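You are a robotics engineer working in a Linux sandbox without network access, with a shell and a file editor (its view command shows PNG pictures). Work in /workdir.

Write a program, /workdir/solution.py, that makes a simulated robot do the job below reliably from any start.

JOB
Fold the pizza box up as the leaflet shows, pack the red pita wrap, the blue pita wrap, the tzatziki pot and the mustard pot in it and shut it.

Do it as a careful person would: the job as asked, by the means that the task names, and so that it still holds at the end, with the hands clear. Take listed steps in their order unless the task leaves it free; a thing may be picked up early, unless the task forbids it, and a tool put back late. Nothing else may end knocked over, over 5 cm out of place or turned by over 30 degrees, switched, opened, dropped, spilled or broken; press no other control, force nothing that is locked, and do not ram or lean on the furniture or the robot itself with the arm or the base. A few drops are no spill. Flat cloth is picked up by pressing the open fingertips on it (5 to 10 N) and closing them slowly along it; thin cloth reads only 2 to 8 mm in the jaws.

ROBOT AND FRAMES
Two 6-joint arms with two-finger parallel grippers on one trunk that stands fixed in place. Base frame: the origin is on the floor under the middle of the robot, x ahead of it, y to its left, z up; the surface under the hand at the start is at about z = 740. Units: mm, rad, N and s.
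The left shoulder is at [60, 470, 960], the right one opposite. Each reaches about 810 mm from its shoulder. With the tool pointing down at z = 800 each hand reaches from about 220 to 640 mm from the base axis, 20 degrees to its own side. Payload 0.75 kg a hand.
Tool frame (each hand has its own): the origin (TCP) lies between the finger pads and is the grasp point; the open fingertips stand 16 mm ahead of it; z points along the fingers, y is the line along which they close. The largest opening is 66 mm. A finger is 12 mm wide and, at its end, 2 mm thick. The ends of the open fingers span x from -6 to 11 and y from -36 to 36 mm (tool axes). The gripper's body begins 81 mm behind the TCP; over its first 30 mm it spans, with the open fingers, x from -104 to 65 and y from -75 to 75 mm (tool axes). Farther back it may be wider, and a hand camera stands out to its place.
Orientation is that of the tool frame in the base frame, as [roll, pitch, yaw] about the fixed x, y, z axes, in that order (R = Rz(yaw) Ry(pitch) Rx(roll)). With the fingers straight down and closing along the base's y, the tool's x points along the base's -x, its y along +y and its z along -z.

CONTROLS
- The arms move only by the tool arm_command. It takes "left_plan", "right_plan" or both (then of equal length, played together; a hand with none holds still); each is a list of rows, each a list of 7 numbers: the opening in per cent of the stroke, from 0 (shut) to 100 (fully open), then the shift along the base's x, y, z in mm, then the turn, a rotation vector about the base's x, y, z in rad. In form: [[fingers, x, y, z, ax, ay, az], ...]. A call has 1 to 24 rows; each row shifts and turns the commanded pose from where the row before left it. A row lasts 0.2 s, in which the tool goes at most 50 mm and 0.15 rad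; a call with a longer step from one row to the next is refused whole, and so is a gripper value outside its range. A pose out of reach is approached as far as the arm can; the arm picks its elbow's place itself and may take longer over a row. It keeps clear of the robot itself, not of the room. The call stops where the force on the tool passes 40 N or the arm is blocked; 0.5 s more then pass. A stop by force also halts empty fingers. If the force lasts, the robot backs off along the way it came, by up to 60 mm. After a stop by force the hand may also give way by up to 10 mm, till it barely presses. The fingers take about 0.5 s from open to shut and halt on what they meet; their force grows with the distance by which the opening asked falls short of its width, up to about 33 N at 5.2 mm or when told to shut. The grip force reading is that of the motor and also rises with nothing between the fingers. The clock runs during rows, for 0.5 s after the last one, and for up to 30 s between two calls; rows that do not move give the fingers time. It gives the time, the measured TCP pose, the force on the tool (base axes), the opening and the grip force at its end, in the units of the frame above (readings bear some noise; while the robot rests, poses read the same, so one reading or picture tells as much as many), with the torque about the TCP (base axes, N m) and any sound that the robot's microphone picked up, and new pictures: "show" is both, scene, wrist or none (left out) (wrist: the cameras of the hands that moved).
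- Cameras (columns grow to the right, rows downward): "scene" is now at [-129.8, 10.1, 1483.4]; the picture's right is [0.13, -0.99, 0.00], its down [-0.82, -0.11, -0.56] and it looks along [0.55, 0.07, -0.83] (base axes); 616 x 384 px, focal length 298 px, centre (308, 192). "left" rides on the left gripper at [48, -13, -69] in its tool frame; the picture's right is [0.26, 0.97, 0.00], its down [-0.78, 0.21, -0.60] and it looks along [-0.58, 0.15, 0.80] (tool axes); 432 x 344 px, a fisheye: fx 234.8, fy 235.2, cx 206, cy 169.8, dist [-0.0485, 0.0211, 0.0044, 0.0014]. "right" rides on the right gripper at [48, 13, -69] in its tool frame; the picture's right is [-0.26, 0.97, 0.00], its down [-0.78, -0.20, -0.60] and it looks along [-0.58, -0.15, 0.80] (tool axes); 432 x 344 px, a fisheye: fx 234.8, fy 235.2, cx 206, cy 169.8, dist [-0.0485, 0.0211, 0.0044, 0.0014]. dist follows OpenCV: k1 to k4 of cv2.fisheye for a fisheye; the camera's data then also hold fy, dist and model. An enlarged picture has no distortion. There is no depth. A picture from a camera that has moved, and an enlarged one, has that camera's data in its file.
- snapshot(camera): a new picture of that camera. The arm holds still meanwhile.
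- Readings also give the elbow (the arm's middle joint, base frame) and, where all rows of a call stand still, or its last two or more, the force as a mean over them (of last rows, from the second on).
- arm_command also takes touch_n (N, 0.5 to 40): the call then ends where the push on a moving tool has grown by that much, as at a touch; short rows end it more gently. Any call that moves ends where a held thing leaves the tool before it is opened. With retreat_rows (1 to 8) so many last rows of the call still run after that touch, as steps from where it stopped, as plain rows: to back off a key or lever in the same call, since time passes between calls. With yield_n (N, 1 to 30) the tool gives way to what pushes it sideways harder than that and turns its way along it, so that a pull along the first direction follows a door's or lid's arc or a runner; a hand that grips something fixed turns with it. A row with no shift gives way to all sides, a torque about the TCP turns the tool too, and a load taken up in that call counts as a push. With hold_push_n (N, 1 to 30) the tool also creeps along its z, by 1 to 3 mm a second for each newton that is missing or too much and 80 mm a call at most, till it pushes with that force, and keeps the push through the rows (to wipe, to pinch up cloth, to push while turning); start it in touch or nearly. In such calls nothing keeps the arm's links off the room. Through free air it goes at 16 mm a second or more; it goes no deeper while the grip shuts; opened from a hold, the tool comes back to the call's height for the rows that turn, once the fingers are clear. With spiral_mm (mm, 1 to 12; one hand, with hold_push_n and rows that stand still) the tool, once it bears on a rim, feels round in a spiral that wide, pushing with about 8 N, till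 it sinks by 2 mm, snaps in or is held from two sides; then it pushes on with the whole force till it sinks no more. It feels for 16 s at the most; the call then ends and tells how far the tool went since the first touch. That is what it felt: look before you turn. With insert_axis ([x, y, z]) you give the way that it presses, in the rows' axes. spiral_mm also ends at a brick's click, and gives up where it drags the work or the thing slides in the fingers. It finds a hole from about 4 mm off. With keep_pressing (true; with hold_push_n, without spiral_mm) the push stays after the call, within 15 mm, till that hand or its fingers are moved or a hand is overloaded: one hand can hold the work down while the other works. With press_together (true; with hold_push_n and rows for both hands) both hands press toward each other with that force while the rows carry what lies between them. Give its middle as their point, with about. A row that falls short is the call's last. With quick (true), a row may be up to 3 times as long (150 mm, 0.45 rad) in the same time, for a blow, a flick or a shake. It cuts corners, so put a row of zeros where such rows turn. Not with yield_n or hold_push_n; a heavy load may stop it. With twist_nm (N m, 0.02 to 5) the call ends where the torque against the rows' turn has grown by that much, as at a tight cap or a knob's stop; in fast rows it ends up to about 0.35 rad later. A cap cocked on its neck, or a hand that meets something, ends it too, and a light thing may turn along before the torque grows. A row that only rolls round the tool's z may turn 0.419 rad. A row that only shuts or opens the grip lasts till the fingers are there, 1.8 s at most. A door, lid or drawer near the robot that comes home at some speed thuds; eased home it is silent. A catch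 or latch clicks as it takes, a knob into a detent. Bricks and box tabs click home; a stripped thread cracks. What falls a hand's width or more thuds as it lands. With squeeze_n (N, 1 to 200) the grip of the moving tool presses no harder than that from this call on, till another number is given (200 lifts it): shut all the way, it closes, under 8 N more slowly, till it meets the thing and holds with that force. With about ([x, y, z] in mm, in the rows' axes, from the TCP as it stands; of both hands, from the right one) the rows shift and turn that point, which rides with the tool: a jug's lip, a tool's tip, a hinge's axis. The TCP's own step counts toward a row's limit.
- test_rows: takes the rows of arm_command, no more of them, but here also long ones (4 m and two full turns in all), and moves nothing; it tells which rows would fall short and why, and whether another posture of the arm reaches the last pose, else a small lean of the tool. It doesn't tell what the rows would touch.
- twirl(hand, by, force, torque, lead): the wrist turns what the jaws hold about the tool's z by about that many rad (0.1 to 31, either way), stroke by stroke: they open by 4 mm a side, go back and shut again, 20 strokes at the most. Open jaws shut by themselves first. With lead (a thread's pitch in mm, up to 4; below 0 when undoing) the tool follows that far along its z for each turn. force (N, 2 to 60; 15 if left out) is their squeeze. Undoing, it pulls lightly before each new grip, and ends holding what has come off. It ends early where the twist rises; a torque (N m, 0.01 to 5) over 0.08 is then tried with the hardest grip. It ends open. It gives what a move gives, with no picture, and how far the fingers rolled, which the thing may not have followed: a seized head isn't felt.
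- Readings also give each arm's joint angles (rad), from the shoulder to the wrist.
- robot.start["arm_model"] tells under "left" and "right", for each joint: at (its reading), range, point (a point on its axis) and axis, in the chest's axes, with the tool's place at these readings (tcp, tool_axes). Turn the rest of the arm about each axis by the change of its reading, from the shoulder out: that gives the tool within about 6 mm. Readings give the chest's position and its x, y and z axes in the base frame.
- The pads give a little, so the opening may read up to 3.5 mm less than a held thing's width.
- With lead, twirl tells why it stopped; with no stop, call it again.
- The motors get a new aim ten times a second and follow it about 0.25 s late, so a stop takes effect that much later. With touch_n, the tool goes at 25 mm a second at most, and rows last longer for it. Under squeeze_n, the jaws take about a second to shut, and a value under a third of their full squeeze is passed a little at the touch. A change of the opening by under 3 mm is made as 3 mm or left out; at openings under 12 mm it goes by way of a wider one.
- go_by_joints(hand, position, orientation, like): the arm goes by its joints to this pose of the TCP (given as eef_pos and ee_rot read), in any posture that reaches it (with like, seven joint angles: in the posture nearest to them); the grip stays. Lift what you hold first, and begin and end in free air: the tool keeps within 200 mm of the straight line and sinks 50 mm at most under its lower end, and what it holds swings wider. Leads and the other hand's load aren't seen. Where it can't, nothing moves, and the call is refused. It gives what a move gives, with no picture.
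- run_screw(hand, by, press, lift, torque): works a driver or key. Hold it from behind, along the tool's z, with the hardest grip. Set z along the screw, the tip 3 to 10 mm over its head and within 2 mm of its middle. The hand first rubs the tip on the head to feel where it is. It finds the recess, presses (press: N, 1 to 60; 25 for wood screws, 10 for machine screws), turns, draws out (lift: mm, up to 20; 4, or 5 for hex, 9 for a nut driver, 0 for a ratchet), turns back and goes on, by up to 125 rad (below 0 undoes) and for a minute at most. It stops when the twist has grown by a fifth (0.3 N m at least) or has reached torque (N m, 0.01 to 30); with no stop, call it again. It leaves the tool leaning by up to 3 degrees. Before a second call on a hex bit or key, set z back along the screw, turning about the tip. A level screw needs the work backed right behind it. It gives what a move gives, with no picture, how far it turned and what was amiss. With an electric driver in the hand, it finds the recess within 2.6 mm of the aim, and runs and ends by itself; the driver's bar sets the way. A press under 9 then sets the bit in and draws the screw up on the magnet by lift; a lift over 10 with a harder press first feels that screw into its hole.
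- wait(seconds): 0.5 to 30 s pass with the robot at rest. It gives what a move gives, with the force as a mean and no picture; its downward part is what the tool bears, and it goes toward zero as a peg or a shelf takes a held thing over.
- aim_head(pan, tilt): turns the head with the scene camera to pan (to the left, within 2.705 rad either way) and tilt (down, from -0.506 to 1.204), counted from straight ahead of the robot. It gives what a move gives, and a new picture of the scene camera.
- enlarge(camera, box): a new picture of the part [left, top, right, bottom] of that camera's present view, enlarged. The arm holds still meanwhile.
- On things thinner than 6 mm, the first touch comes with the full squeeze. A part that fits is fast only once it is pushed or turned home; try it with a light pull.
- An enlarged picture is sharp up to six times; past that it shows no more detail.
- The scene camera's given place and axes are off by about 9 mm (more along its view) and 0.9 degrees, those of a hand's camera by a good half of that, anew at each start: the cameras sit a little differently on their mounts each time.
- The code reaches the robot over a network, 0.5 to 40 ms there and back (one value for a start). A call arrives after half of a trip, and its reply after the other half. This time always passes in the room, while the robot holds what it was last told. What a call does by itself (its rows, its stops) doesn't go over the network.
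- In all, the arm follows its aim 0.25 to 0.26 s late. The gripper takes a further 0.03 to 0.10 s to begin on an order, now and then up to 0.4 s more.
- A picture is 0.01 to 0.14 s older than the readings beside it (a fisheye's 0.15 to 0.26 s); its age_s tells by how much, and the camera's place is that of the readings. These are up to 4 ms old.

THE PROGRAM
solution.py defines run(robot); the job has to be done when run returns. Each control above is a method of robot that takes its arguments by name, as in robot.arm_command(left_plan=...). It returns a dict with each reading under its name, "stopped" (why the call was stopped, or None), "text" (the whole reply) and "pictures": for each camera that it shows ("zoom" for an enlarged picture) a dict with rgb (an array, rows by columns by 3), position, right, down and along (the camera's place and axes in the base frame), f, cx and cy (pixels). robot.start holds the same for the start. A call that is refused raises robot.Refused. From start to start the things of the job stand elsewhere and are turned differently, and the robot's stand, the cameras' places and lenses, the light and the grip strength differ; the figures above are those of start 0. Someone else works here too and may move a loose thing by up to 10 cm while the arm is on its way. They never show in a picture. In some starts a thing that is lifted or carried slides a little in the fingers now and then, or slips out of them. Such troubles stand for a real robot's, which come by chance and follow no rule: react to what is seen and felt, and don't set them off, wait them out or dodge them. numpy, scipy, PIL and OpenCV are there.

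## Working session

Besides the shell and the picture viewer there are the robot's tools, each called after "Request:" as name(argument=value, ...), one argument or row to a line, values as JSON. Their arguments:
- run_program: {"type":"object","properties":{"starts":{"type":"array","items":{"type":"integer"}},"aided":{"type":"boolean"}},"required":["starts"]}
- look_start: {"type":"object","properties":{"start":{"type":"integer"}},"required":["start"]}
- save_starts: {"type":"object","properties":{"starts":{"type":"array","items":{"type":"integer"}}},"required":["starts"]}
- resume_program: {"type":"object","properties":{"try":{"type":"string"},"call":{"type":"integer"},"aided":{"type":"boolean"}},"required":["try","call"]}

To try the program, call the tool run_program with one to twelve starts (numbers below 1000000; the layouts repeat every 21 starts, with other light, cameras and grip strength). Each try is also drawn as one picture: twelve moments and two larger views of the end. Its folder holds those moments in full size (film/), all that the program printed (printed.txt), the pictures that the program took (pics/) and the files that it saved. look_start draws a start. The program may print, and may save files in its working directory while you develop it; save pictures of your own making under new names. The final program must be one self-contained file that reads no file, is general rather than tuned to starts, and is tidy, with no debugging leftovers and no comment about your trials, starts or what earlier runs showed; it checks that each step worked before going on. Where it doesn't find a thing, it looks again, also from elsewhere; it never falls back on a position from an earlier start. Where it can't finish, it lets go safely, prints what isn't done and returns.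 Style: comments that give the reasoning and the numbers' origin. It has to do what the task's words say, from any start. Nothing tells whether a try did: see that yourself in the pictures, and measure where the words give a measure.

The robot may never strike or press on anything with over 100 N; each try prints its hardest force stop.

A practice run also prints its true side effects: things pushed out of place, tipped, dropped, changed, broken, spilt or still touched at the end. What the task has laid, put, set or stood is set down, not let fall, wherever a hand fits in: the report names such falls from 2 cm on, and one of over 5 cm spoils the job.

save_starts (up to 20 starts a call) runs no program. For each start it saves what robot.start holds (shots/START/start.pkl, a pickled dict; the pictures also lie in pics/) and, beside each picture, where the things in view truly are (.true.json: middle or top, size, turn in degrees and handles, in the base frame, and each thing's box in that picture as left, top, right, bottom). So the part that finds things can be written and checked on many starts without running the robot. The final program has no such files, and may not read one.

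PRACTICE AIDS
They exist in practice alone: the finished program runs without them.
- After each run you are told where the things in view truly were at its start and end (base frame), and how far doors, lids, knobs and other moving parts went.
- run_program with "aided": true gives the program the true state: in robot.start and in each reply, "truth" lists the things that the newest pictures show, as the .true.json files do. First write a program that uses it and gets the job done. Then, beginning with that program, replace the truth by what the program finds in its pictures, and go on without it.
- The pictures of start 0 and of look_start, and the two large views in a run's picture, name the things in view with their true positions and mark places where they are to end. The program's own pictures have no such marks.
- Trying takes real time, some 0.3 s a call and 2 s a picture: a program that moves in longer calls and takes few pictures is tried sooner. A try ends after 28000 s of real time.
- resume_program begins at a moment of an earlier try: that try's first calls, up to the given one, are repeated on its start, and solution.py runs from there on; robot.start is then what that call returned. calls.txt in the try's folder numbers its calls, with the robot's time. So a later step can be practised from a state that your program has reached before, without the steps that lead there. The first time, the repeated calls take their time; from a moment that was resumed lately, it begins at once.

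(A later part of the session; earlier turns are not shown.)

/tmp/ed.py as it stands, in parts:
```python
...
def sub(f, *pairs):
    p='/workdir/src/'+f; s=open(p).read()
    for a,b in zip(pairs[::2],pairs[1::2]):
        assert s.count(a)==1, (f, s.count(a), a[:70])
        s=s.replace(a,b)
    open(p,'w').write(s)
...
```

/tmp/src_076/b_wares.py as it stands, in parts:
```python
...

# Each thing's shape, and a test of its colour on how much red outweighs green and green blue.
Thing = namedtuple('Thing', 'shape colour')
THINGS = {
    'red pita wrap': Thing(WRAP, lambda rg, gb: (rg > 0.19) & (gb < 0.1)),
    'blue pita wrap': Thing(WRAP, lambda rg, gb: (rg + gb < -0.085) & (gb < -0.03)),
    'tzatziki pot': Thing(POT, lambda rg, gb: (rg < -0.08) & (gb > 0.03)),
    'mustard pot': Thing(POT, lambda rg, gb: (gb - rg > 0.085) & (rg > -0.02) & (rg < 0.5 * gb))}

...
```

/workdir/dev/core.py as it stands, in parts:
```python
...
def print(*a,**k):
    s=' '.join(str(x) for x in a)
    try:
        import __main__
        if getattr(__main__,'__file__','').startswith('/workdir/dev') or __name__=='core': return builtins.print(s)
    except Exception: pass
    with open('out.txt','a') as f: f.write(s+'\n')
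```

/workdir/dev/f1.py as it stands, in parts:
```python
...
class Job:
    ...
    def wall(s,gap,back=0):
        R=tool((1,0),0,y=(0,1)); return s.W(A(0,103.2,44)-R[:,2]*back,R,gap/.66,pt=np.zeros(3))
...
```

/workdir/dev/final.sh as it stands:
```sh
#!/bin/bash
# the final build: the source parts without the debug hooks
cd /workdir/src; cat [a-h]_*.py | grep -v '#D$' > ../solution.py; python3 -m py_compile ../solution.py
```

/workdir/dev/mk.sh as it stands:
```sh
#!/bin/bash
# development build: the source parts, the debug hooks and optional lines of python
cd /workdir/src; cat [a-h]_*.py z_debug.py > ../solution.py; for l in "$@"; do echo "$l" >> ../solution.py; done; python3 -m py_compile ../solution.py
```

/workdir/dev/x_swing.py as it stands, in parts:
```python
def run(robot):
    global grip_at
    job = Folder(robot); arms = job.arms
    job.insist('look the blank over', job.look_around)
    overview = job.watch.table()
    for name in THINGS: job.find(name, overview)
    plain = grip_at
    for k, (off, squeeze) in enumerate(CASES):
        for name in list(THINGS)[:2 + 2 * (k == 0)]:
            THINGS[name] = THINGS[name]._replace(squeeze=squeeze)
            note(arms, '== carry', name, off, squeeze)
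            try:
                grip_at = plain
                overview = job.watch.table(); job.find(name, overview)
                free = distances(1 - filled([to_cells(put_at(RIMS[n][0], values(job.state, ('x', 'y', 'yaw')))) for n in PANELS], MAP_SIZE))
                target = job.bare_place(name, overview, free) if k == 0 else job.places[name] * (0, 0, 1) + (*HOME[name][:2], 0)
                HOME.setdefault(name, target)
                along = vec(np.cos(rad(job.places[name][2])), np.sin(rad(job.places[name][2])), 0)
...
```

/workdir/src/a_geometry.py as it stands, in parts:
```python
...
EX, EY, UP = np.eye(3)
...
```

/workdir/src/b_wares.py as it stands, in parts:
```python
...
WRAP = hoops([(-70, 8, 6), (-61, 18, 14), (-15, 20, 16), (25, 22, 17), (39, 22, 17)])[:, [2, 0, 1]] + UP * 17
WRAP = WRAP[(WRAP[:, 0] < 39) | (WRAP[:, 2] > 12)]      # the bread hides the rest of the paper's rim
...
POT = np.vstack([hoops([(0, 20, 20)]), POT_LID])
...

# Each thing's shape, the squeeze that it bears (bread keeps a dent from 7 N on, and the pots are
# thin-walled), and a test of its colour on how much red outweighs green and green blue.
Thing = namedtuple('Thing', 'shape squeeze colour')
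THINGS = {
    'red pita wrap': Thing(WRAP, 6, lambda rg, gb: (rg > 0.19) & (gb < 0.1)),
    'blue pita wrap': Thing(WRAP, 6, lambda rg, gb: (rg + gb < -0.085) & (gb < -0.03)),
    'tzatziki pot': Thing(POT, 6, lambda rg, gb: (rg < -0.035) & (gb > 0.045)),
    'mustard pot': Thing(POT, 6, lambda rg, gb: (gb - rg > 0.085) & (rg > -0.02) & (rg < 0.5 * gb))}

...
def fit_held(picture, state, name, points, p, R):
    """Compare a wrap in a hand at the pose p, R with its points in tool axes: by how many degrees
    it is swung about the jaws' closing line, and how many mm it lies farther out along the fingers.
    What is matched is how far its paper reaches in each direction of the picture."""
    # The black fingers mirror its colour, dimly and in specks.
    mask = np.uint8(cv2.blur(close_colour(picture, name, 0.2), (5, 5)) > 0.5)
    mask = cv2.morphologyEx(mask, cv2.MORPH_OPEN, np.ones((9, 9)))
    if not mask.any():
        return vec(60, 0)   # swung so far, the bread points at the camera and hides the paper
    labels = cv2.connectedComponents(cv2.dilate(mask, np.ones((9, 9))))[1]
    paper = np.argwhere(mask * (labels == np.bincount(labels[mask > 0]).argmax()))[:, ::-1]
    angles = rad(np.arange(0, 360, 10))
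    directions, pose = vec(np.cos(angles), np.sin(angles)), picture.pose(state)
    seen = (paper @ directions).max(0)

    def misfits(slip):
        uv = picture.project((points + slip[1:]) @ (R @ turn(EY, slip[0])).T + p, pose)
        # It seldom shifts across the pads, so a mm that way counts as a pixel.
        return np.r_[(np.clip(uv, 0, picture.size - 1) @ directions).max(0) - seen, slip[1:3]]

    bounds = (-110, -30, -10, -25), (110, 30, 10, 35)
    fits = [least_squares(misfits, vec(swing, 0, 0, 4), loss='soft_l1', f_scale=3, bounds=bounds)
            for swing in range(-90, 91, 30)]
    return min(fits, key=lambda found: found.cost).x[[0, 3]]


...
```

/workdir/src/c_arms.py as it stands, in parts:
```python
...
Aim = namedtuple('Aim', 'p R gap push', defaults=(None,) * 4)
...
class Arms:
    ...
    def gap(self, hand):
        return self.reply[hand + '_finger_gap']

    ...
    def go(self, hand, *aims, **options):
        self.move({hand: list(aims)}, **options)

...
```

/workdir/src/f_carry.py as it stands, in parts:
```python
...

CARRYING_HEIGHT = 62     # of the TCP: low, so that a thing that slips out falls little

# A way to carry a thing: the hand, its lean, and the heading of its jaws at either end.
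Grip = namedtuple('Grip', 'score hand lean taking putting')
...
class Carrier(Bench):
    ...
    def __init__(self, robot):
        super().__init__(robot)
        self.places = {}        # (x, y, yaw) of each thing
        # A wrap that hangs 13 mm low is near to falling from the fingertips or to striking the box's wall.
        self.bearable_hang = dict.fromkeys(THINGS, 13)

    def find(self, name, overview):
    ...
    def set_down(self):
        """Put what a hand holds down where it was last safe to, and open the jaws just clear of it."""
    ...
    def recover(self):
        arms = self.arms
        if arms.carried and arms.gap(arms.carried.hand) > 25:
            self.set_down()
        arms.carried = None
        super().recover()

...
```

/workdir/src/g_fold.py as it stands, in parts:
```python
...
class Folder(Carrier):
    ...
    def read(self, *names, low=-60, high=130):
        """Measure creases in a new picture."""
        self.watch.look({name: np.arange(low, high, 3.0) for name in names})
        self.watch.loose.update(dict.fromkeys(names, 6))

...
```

```bash
cd /workdir; cat > /tmp/e5.py <<'E'
exec(open('/workdir/dev/ed.py').read())
sub('b_wares.py', '(110, 30, 10, 35)', '(110, 30, 10, 50)')
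sub('f_carry.py', '''        # A wrap that hangs 13 mm low is near to falling from the fingertips or to striking the box's wall.
        self.bearable_hang = dict.fromkeys(THINGS, 13)
''', '''        # A wrap that has begun to slip may go on: 15 mm lower it leaves the fingertips or strikes the box's wall.
        self.bearable_hang = dict.fromkeys(THINGS, 5)
''', '''        if arms.carried and arms.gap(arms.carried.hand) > 25:
            self.set_down()
''', '''        if arms.carried:
            arms.go(arms.carried.hand, *[Aim(gap=0)] * 3)   # jaws that have lost their load shut only slowly
            if arms.gap(arms.carried.hand) > 25:
                self.set_down()
''')
E
python3 /tmp/e5.py; sed -n '/def take/,/def work_space/p' src/f_carry.py; bash dev/mk.sh; (timeout 500 bash dev/mockall.sh 2>&1 | tail -25 | cut -c1-160)
```

```text
    def take(self, name, target):
        """Pick a thing up in a grip that suits the target, and give that grip."""
        arms, wrap = self.arms, THINGS[name].shape is WRAP
        for _ in range(3):
            planned_for, grip = self.places[name], self.plan_grip(name, self.places[name], target)
            if grip is None:
                raise Setback(f'no hand can carry the {name} there')
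            # From just above it, the hand's own camera tells best where it is now.
            hand, gap = grip.hand, opening(grip.lean[1])
            hover = grip_at(planned_for, grip.taking, grip.lean, gap, 60)
            arms.cross({hand: hover}, 100, self.obstacles(name))
            arms.go(hand, hover, Aim(), Aim())
            picture = self.watch.from_hand(hand)
            if not self.in_box(name):
                picture.balance(table_white(picture, self.state, planned_for[:2], (100, 100)))
            place, share = fit_thing(picture, self.state, name, planned_for[:2], planned_for[2:])
            note(arms, ' wrist', name, hand, grip.lean, float(grip.score), place - planned_for, f'{share:.2f}', truth_of(name, place))  #D
            if share < 0.4:
                raise Setback(f'the {name} is not under the hand')
            self.places[name] = place
            twist = (place[2] - planned_for[2] + 90) % 180 - 90 if wrap else 0
            if norm(place[:2] - planned_for[:2]) < 18 and abs(twist) < 12:
                break
        else:
            raise Setback(f'the {name} does not stay where it was seen')
        self.pick_up(name, hand, grip_at(place, grip.taking + twist, grip.lean, gap))
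        return grip

    def pick_up(self, name, hand, down):
        """Far from the blank, on which it was calibrated, a hand may be 10 mm off in height. Too high,
        it only nips the thing; standing on the table, its fingers do not close under so light a
        squeeze. So it feels for the table first, and grips 4 mm above it."""
        arms, points = self.arms, (put_at(THINGS[name].shape, self.places[name]) - down.p) @ down.R
        arms.descend({hand: down._replace(p=down.p + UP * 24)})
        # On a steady way down, the joints' friction changes the force by 2 N at the most.
        in_air = arms.reply[hand + '_wrist_force'][2]
        for depth in range(0, 13, 3):
            arms.go(hand, Aim(down.p - UP * depth), step=6)
            if arms.reply[hand + '_wrist_force'][2] > in_air + 4:
                break
        note(arms, ' felt', arms.pose(hand)[0] - down.p, arms.reply[hand + '_wrist_force'])  #D
        down = down._replace(p=vec(*down.p[:2], arms.pose(hand)[0][2] + 4))
        arms.go(hand, Aim(down.p + UP * 4), down, step=4)
        arms.carried = Load(name, hand, down, points, 0)
        arms.go(hand, *[Aim(gap=0)] * 9, squeeze_n=THINGS[name].squeeze)
        self.check_grip(name, hand)
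        arms.carried = arms.carried._replace(at_first=self.slip())
        arms.lift(hand, 38)
        self.check_grip(name, hand)
        if self.hang() > self.bearable_hang[name]:
            self.bearable_hang[name] += 3       # should it never hold better, it has to go as it is
            raise Setback(f'the {name} has slipped in the fingers')

    def slip(self):
        """The swing and the slide of a wrap since the jaws shut on it. As a difference of two fits
        they are good to about 5 degrees and 3 mm. A pot hangs by its lid's rim and does neither."""
        name, hand, _, points, at_first = self.arms.carried
        if THINGS[name].shape is not WRAP:
            return np.zeros(2)
        slip = fit_held(self.watch.from_hand(hand), self.state, name, points, *self.arms.pose(hand)) - at_first
        note(self.arms, ' slip', slip, held_truth(self.arms, name, hand))  #D
        return slip

    def hang(self):
        """How much lower than it should a thing hangs in the hand."""
        down = self.arms.carried.down
        return max(aim.p[2] for aim in laying(down, *self.slip())) - down.p[2]

    def check_grip(self, name, hand):
        """A wrap reads 37 mm in the jaws, or 29 if it lay on its side, and a pot 49."""
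        note(self.arms, ' grip', self.arms.gap(hand), self.arms.lag(hand))  #D
        if not 25 < self.arms.gap(hand) < 58:
            self.arms.carried = None
            raise Setback(f'the {name} is not in the hand')

    def carry(self, name, target, floor):
        """Carry a thing to target(), a place on the table (floor 0) or on the box's floor."""
        arms, planned_for = self.arms, target()
        grip = self.take(name, planned_for)
        hand = grip.hand
        arms.cross({hand: grip_at(planned_for, grip.putting, grip.lean, 0)}, CARRYING_HEIGHT, self.obstacles(name))
        self.check_grip(name, hand)
        extra = max(self.hang() - 15, 0)
        arms.lift(hand, extra)
        if floor:
            self.watch.look()
        place = target()
        down = grip_at(place, grip.putting + place[2] - planned_for[2], grip.lean, 0, floor)
        arms.go(hand, down._replace(p=vec(*down.p[:2], arms.aim[hand].p[2])))
        arms.descend({hand: down._replace(p=down.p + UP * (30 + extra))})
        self.check_grip(name, hand)
        arms.carried = arms.carried._replace(down=down)
        self.set_down()
        self.places[name] = place
        arms.park(hand, height=85, obstacles=self.obstacles(None))

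    def set_down(self):
        """Put what a hand holds down where it was last safe to, and open the jaws just clear of it."""
        (name, hand, down, *_), arms = self.arms.carried, self.arms
        if norm((down.p - arms.aim[hand].p)[:2]) > 20:
            arms.cross({hand: down._replace(gap=0)}, CARRYING_HEIGHT, self.obstacles(name))
        path = laying(down, *self.slip())
        arms.go(hand, Aim(vec(*path[0].p[:2], max(path[0].p[2], arms.aim[hand].p[2]))), *path, step=8)
        arms.go(hand, *[Aim(gap=arms.gap(hand) + 9)] * 3, Aim(down.p + UP * 60), step=10, squeeze_n=200)
        arms.carried = None

    def recover(self):
        arms = self.arms
        if arms.carried:
            arms.go(arms.carried.hand, *[Aim(gap=0)] * 3)   # jaws that have lost their load shut only slowly
            if arms.gap(arms.carried.hand) > 25:
                self.set_down()
        arms.carried = None
        super().recover()

    def work_space(self, places):
0;make room: 'types.SimpleNamespace' object has no attribute 'rgb'; SETBACK make room Traceback (most recent call last):; File "<string>", line 1107, in insist;
1; wrist red left (-25, -15) 49.5;make room: 'types.SimpleNamespace' object has no attribute 'rgb'; SETBACK make room Traceback (most recent call last):; File "
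2; wrist red left (0, -20) 67.4;pack the red: 'types.SimpleNamespace' object has no attribute 'rgb'; SETBACK pack the red Traceback (most recent call last):; Fi
3;make room: 'types.SimpleNamespace' object has no attribute 'rgb'; SETBACK make room Traceback (most recent call last):; File "<string>", line 1107, in insist;
4;make room: 'types.SimpleNamespace' object has no attribute 'rgb'; SETBACK make room Traceback (most recent call last):; File "<string>", line 1107, in insist;
5;pack the red: 'types.SimpleNamespace' object has no attribute 'rgb'; SETBACK pack the red Traceback (most recent call last):; File "<string>", line 1107, in i
6;pack the red: 'types.SimpleNamespace' object has no attribute 'rgb'; SETBACK pack the red Traceback (most recent call last):; File "<string>", line 1107, in i
7;make room: 'types.SimpleNamespace' object has no attribute 'rgb'; SETBACK make room Traceback (most recent call last):; File "<string>", line 1107, in insist;
8;make room: 'types.SimpleNamespace' object has no attribute 'rgb'; SETBACK make room Traceback (most recent call last):; File "<string>", line 1107, in insist;
9;pack the red: 'types.SimpleNamespace' object has no attribute 'rgb'; SETBACK pack the red Traceback (most recent call last):; File "<string>", line 1107, in i
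10;pack the red: 'types.SimpleNamespace' object has no attribute 'rgb'; SETBACK pack the red Traceback (most recent call last):; File "<string>", line 1107, in 
11;make room: 'types.SimpleNamespace' object has no attribute 'rgb'; SETBACK make room Traceback (most recent call last):; File "<string>", line 1107, in insist
12; wrist red left (10, 5) 159.8;pack the red: 'types.SimpleNamespace' object has no attribute 'rgb'; SETBACK pack the red Traceback (most recent call last):; F
13;make room: 'types.SimpleNamespace' object has no attribute 'rgb'; SETBACK make room Traceback (most recent call last):; File "<string>", line 1107, in insist
14;make room: 'types.SimpleNamespace' object has no attribute 'rgb'; SETBACK make room Traceback (most recent call last):; File "<string>", line 1107, in insist
15;make room: 'types.SimpleNamespace' object has no attribute 'rgb'; SETBACK make room Traceback (most recent call last):; File "<string>", line 1107, in insist
16;make room: 'types.SimpleNamespace' object has no attribute 'rgb'; SETBACK make room Traceback (most recent call last):; File "<string>", line 1107, in insist
17;make room: 'types.SimpleNamespace' object has no attribute 'rgb'; SETBACK make room Traceback (most recent call last):; File "<string>", line 1107, in insist
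18;make room: 'types.SimpleNamespace' object has no attribute 'rgb'; SETBACK make room Traceback (most recent call last):; File "<string>", line 1107, in insist
19;make room: 'types.SimpleNamespace' object has no attribute 'rgb'; SETBACK make room Traceback (most recent call last):; File "<string>", line 1107, in insist
20;make room: 'types.SimpleNamespace' object has no attribute 'rgb'; SETBACK make room Traceback (most recent call last):; File "<string>", line 1107, in insist
```

```bash
cd /workdir; cat > /tmp/e6.py <<'E'
exec(open('/workdir/dev/ed.py').read())
sub('b_wares.py', '''# Each thing's shape, the squeeze that it bears (bread keeps a dent from 7 N on, and the pots are
# thin-walled), and a test of its colour on how much red outweighs green and green blue.
Thing = namedtuple('Thing', 'shape squeeze colour')''', '''# Each thing's shape, and a test of its colour on how much red outweighs green and green blue.
Thing = namedtuple('Thing', 'shape colour')''',
"Thing(WRAP, 6, lambda rg, gb: (rg >", "Thing(WRAP, lambda rg, gb: (rg >", "Thing(WRAP, 6, lambda rg, gb: (rg +", "Thing(WRAP, lambda rg, gb: (rg +",
"Thing(POT, 6, lambda rg, gb: (rg <", "Thing(POT, lambda rg, gb: (rg <", "Thing(POT, 6, lambda rg, gb: (gb -", "Thing(POT, lambda rg, gb: (gb -")
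sub('f_carry.py', '''so that a thing that slips out falls little
''', '''so that a thing that slips out falls little
SQUEEZE = 6              # bread keeps a dent from 7 N on, and the pots are thin-walled
''', 'squeeze_n=THINGS[name].squeeze', 'squeeze_n=SQUEEZE',
'''            arms.go(arms.carried.hand, *[Aim(gap=0)] * 3)   # jaws that have lost their load shut only slowly
''', '''            # Jaws that have lost their load shut only slowly.
            arms.go(arms.carried.hand, *[Aim(gap=0)] * 3, squeeze_n=SQUEEZE)
''', '''        arms.go(hand, *[Aim(gap=arms.gap(hand) + 9)] * 3, Aim(down.p + UP * 60), step=10, squeeze_n=200)
        arms.carried = None
''', '''        arms.carried = None
        arms.go(hand, *[Aim(gap=arms.gap(hand) + 9)] * 3, Aim(down.p + UP * 60), step=10, squeeze_n=200)
''')
E
python3 /tmp/e6.py; sed -i 's/THINGS\[name\] = THINGS\[name\]._replace(squeeze=squeeze)/globals()["SQUEEZE"] = squeeze/' dev/x_swing.py; cat dev/mockall.sh; grep -n "fit_thing\|wrist_force" dev/mock*.py
```

```text
cd /workdir; (python3 dev/mock2.py "range(0,11)" > /tmp/m1 2>&1 & python3 dev/mock2.py "range(11,21)" > /tmp/m2 2>&1; wait); cat /tmp/m1 /tmp/m2 | uniq | sed -e 's/ pita wrap//g; s/ pot//g; s/\(\.[0-9]\)[0-9]\{4,\}/\1/; s/ hands 50//; s/ clear True//; s/ things 50//' | tr -s ' ' | tr '\n' ';' | sed 's/;\([0-9]\)/\n\1/g' | cut -c1-330
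dev/mock2.py:39:Carrier.find=find; spot_thing=lambda *a:None; fit_thing=lambda p,s,n,near,yaws:(vec(*near,yaws[0]),1); table_white=lambda *a:0
```

```bash
cd /workdir; sed -n 8,38p dev/mock2.py | cut -c1-260; sed -i '39s/$/; fit_held=lambda *a: np.zeros(2)/' dev/mock2.py
```

```text
    if a[0] in ('==',): G['step']=a[1]
    if a[0]=='SETBACK' or (V and a[0]=='aside') or (a[0]==' wrist' and (V or abs(a[3][0])>25 or a[3][1] or a[4]<150)): print('  ',*a[:5])
peek=wrist_check=truth_of=angles=lambda *a:''
dump=mark=lambda *a:None
G={}
class R_:
    Refused=KeyError
    start=pickle.load(open('/workdir/shots/0/start.pkl','rb'))
def call(self,control,**k):
    G['calls']+=1; G['t']+=.5+.2*max([len(v) for n,v in k.items() if n.endswith('plan')]+[0])+k.get('seconds',0); self.clicks=2*(G['step']=='latch the tabs'); return {'stopped':None,'text':''}
Arms.call=call
_pose=Arms.pose; Arms.pose=lambda s,h:_pose(s,h) if s.aim[h].p is None else s.aim[h][:2]
Arms.gap=lambda s,h:(45 if G.get('job') and G['job'].arms.carried else max(s.aim[h].gap,{'pry':55,'grip_wall':8}.get(sys._getframe(1).f_code.co_name,0))) if h in s.aim else 66
_rows=Arms.rows_to
def rows_to(s,h,goal,n):
    r=_rows(s,h,goal,n); o='left' if h=='right' else 'right'; a=s.aim[o]
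    pts=vec([HAND_CORNERS[i]*(1-k)+HAND_CORNERS[j]*k for i in range(21) for j in range(i+1) for k in (0,.5)])@a.R.T+a.p
    J=G['job']; things=[put_at(whole(n),p) for n,p in J.places.items() if not (G['step'].endswith(n) or G['step']=='make room')]
    w=G['worst'].setdefault(G['step'],[9,99,True,99]); w[0]=min(w[0],slack(h,goal.p,goal.R)); w[1]=min(w[1],hand_clearance(goal,pts)); w[2]&=bool(min(surroundings(goal.p,goal.R))>0)
    if things: w[3]=min(w[3],hand_clearance(goal,np.vstack(things)))
    return r
Arms.rows_to=rows_to
def look(s,creases=(),**k):
    if sys._getframe(1).f_code.co_name=='drag':
        f=sys._getframe(1).f_locals; P=f['place']
        if 'share' in f and f['longest']>=5: k=.2*f['share']/(1-.8*f['share']); s.state.update(zip(('x','y','yaw'),(1-k)*values(s.state,('x','y','yaw'))+k*vec(P.x,P.y,0)))
    for n in creases: s.state[n]=max(s.state.get(n,0),{'pry':35,'front_holds':90}.get(sys._getframe(2).f_code.co_name,0))
Watch.look=look; Watch.turn_head=lambda *a:None; Watch.table=lambda *a:None; Watch.from_hand=lambda *a:types.SimpleNamespace(balance=lambda w:0)
def survey(s): b=G['L']['pizza box']; s.state.update(x=b['centre'][0],y=b['centre'][1],yaw=b['yaw']%360-180)
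Watch.survey=survey
def find(s,n,o): t=G['L'][n]; s.places.setdefault(n,vec(*t['centre'][:2],t['yaw']+90))
```

```bash
cd /workdir; sed -i 's/^peek=wrist_check=truth_of=angles=/peek=held_truth=wrist_check=truth_of=angles=/' dev/mock2.py; bash dev/mk.sh; timeout 560 bash dev/mockall.sh 2>&1 | tail -25 | cut -c1-200
```

```text
0; wrist red left (10, -15) 93.0; lift the near side: slack 0.33 clear False; shut the lid: slack 0.22 hands 3 things 15
1; wrist red left (-25, -15) 49.5; make room: slack 0.09 clear False things 99; lift the near side: slack 0.36 clear False; shut the lid: slack 0.22 hands 3 things 15
2; wrist red left (0, -20) 67.4; lift the near side: slack 0.33 clear False; shut the lid: slack 0.22 hands 3 things 15
3; lift the near side: slack 0.33 clear False; shut the lid: slack 0.22 hands 3 things 15
4; lift the near side: slack 0.33 clear False; shut the lid: slack 0.22 hands 3 things 15
5; lift the near side: slack 0.33 clear False; shut the lid: slack 0.22 hands 3 things 15
6; lift the near side: slack 0.33 clear False; shut the lid: slack 0.22 hands 3 things 15
7; lift the near side: slack 0.33 clear False; shut the lid: slack 0.22 hands 3 things 15
8; wrist blue right (20, 0) 146.3; lift the near side: slack 0.33 clear False; pack the blue: slack 0.15 things 1; shut the lid: slack 0.22 hands 3 things 15
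9; lift the near side: slack 0.33 clear False; shut the lid: slack 0.22 hands 3 things 15
10; wrist tzatziki left (45, 0) 178.0; lift the near side: slack 0.33 clear False; pack the tzatziki: slack 0.10 clear False things 21; shut the lid: slack 0.22 hands 3 things 15
11; lift the near side: slack 0.34 clear False; pack the mustard: slack 0.11 clear False things 19; shut the lid: slack 0.22 hands 3 things 15
12; wrist red left (10, 5) 159.8; lift the near side: slack 0.33 clear False; shut the lid: slack 0.22 hands 3 things 15
13; lift the near side: slack 0.33 clear False; shut the lid: slack 0.22 hands 3 things 15
14; lift the near side: slack 0.33 clear False; shut the lid: slack 0.22 hands 3 things 15
15; lift the near side: slack 0.33 clear False; shut the lid: slack 0.22 hands 3 things 15
16; lift the near side: slack 0.33 clear False; shut the lid: slack 0.22 hands 3 things 15
17; lift the near side: slack 0.33 clear False; shut the lid: slack 0.22 hands 3 things 15
18; lift the near side: slack 0.33 clear False; shut the lid: slack 0.22 hands 3 things 15
19; wrist blue right (-30, -20) -84.9; lift the near side: slack 0.33 clear False; pack the blue: slack 0.05 clear False things 10; shut the lid: slack 0.22 hands 3 things 15
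20; lift the near side: slack 0.33 clear False; shut the lid: slack 0.22 hands 3 things 15;
```

```bash
cd /workdir; bash dev/final.sh; wc -l solution.py; awk 'length>120' solution.py | head; python3 -m pyflakes solution.py 2>/dev/null | head; python3 - <<'E'
import re,ast
s=open('/workdir/solution.py').read(); t=ast.parse(s)
names=[n.name for n in ast.walk(t) if isinstance(n,(ast.FunctionDef,ast.ClassDef))]+[x.id for n in t.body if isinstance(n,ast.Assign) for y in n.targets for x in ast.walk(y) if isinstance(x,ast.Name)]
print([n for n in names if len(re.findall(r'\b'+n+r'\b',s))<2])
E
cp solution.py dev/final_093.py
```

```text
2002 solution.py
['run']
```

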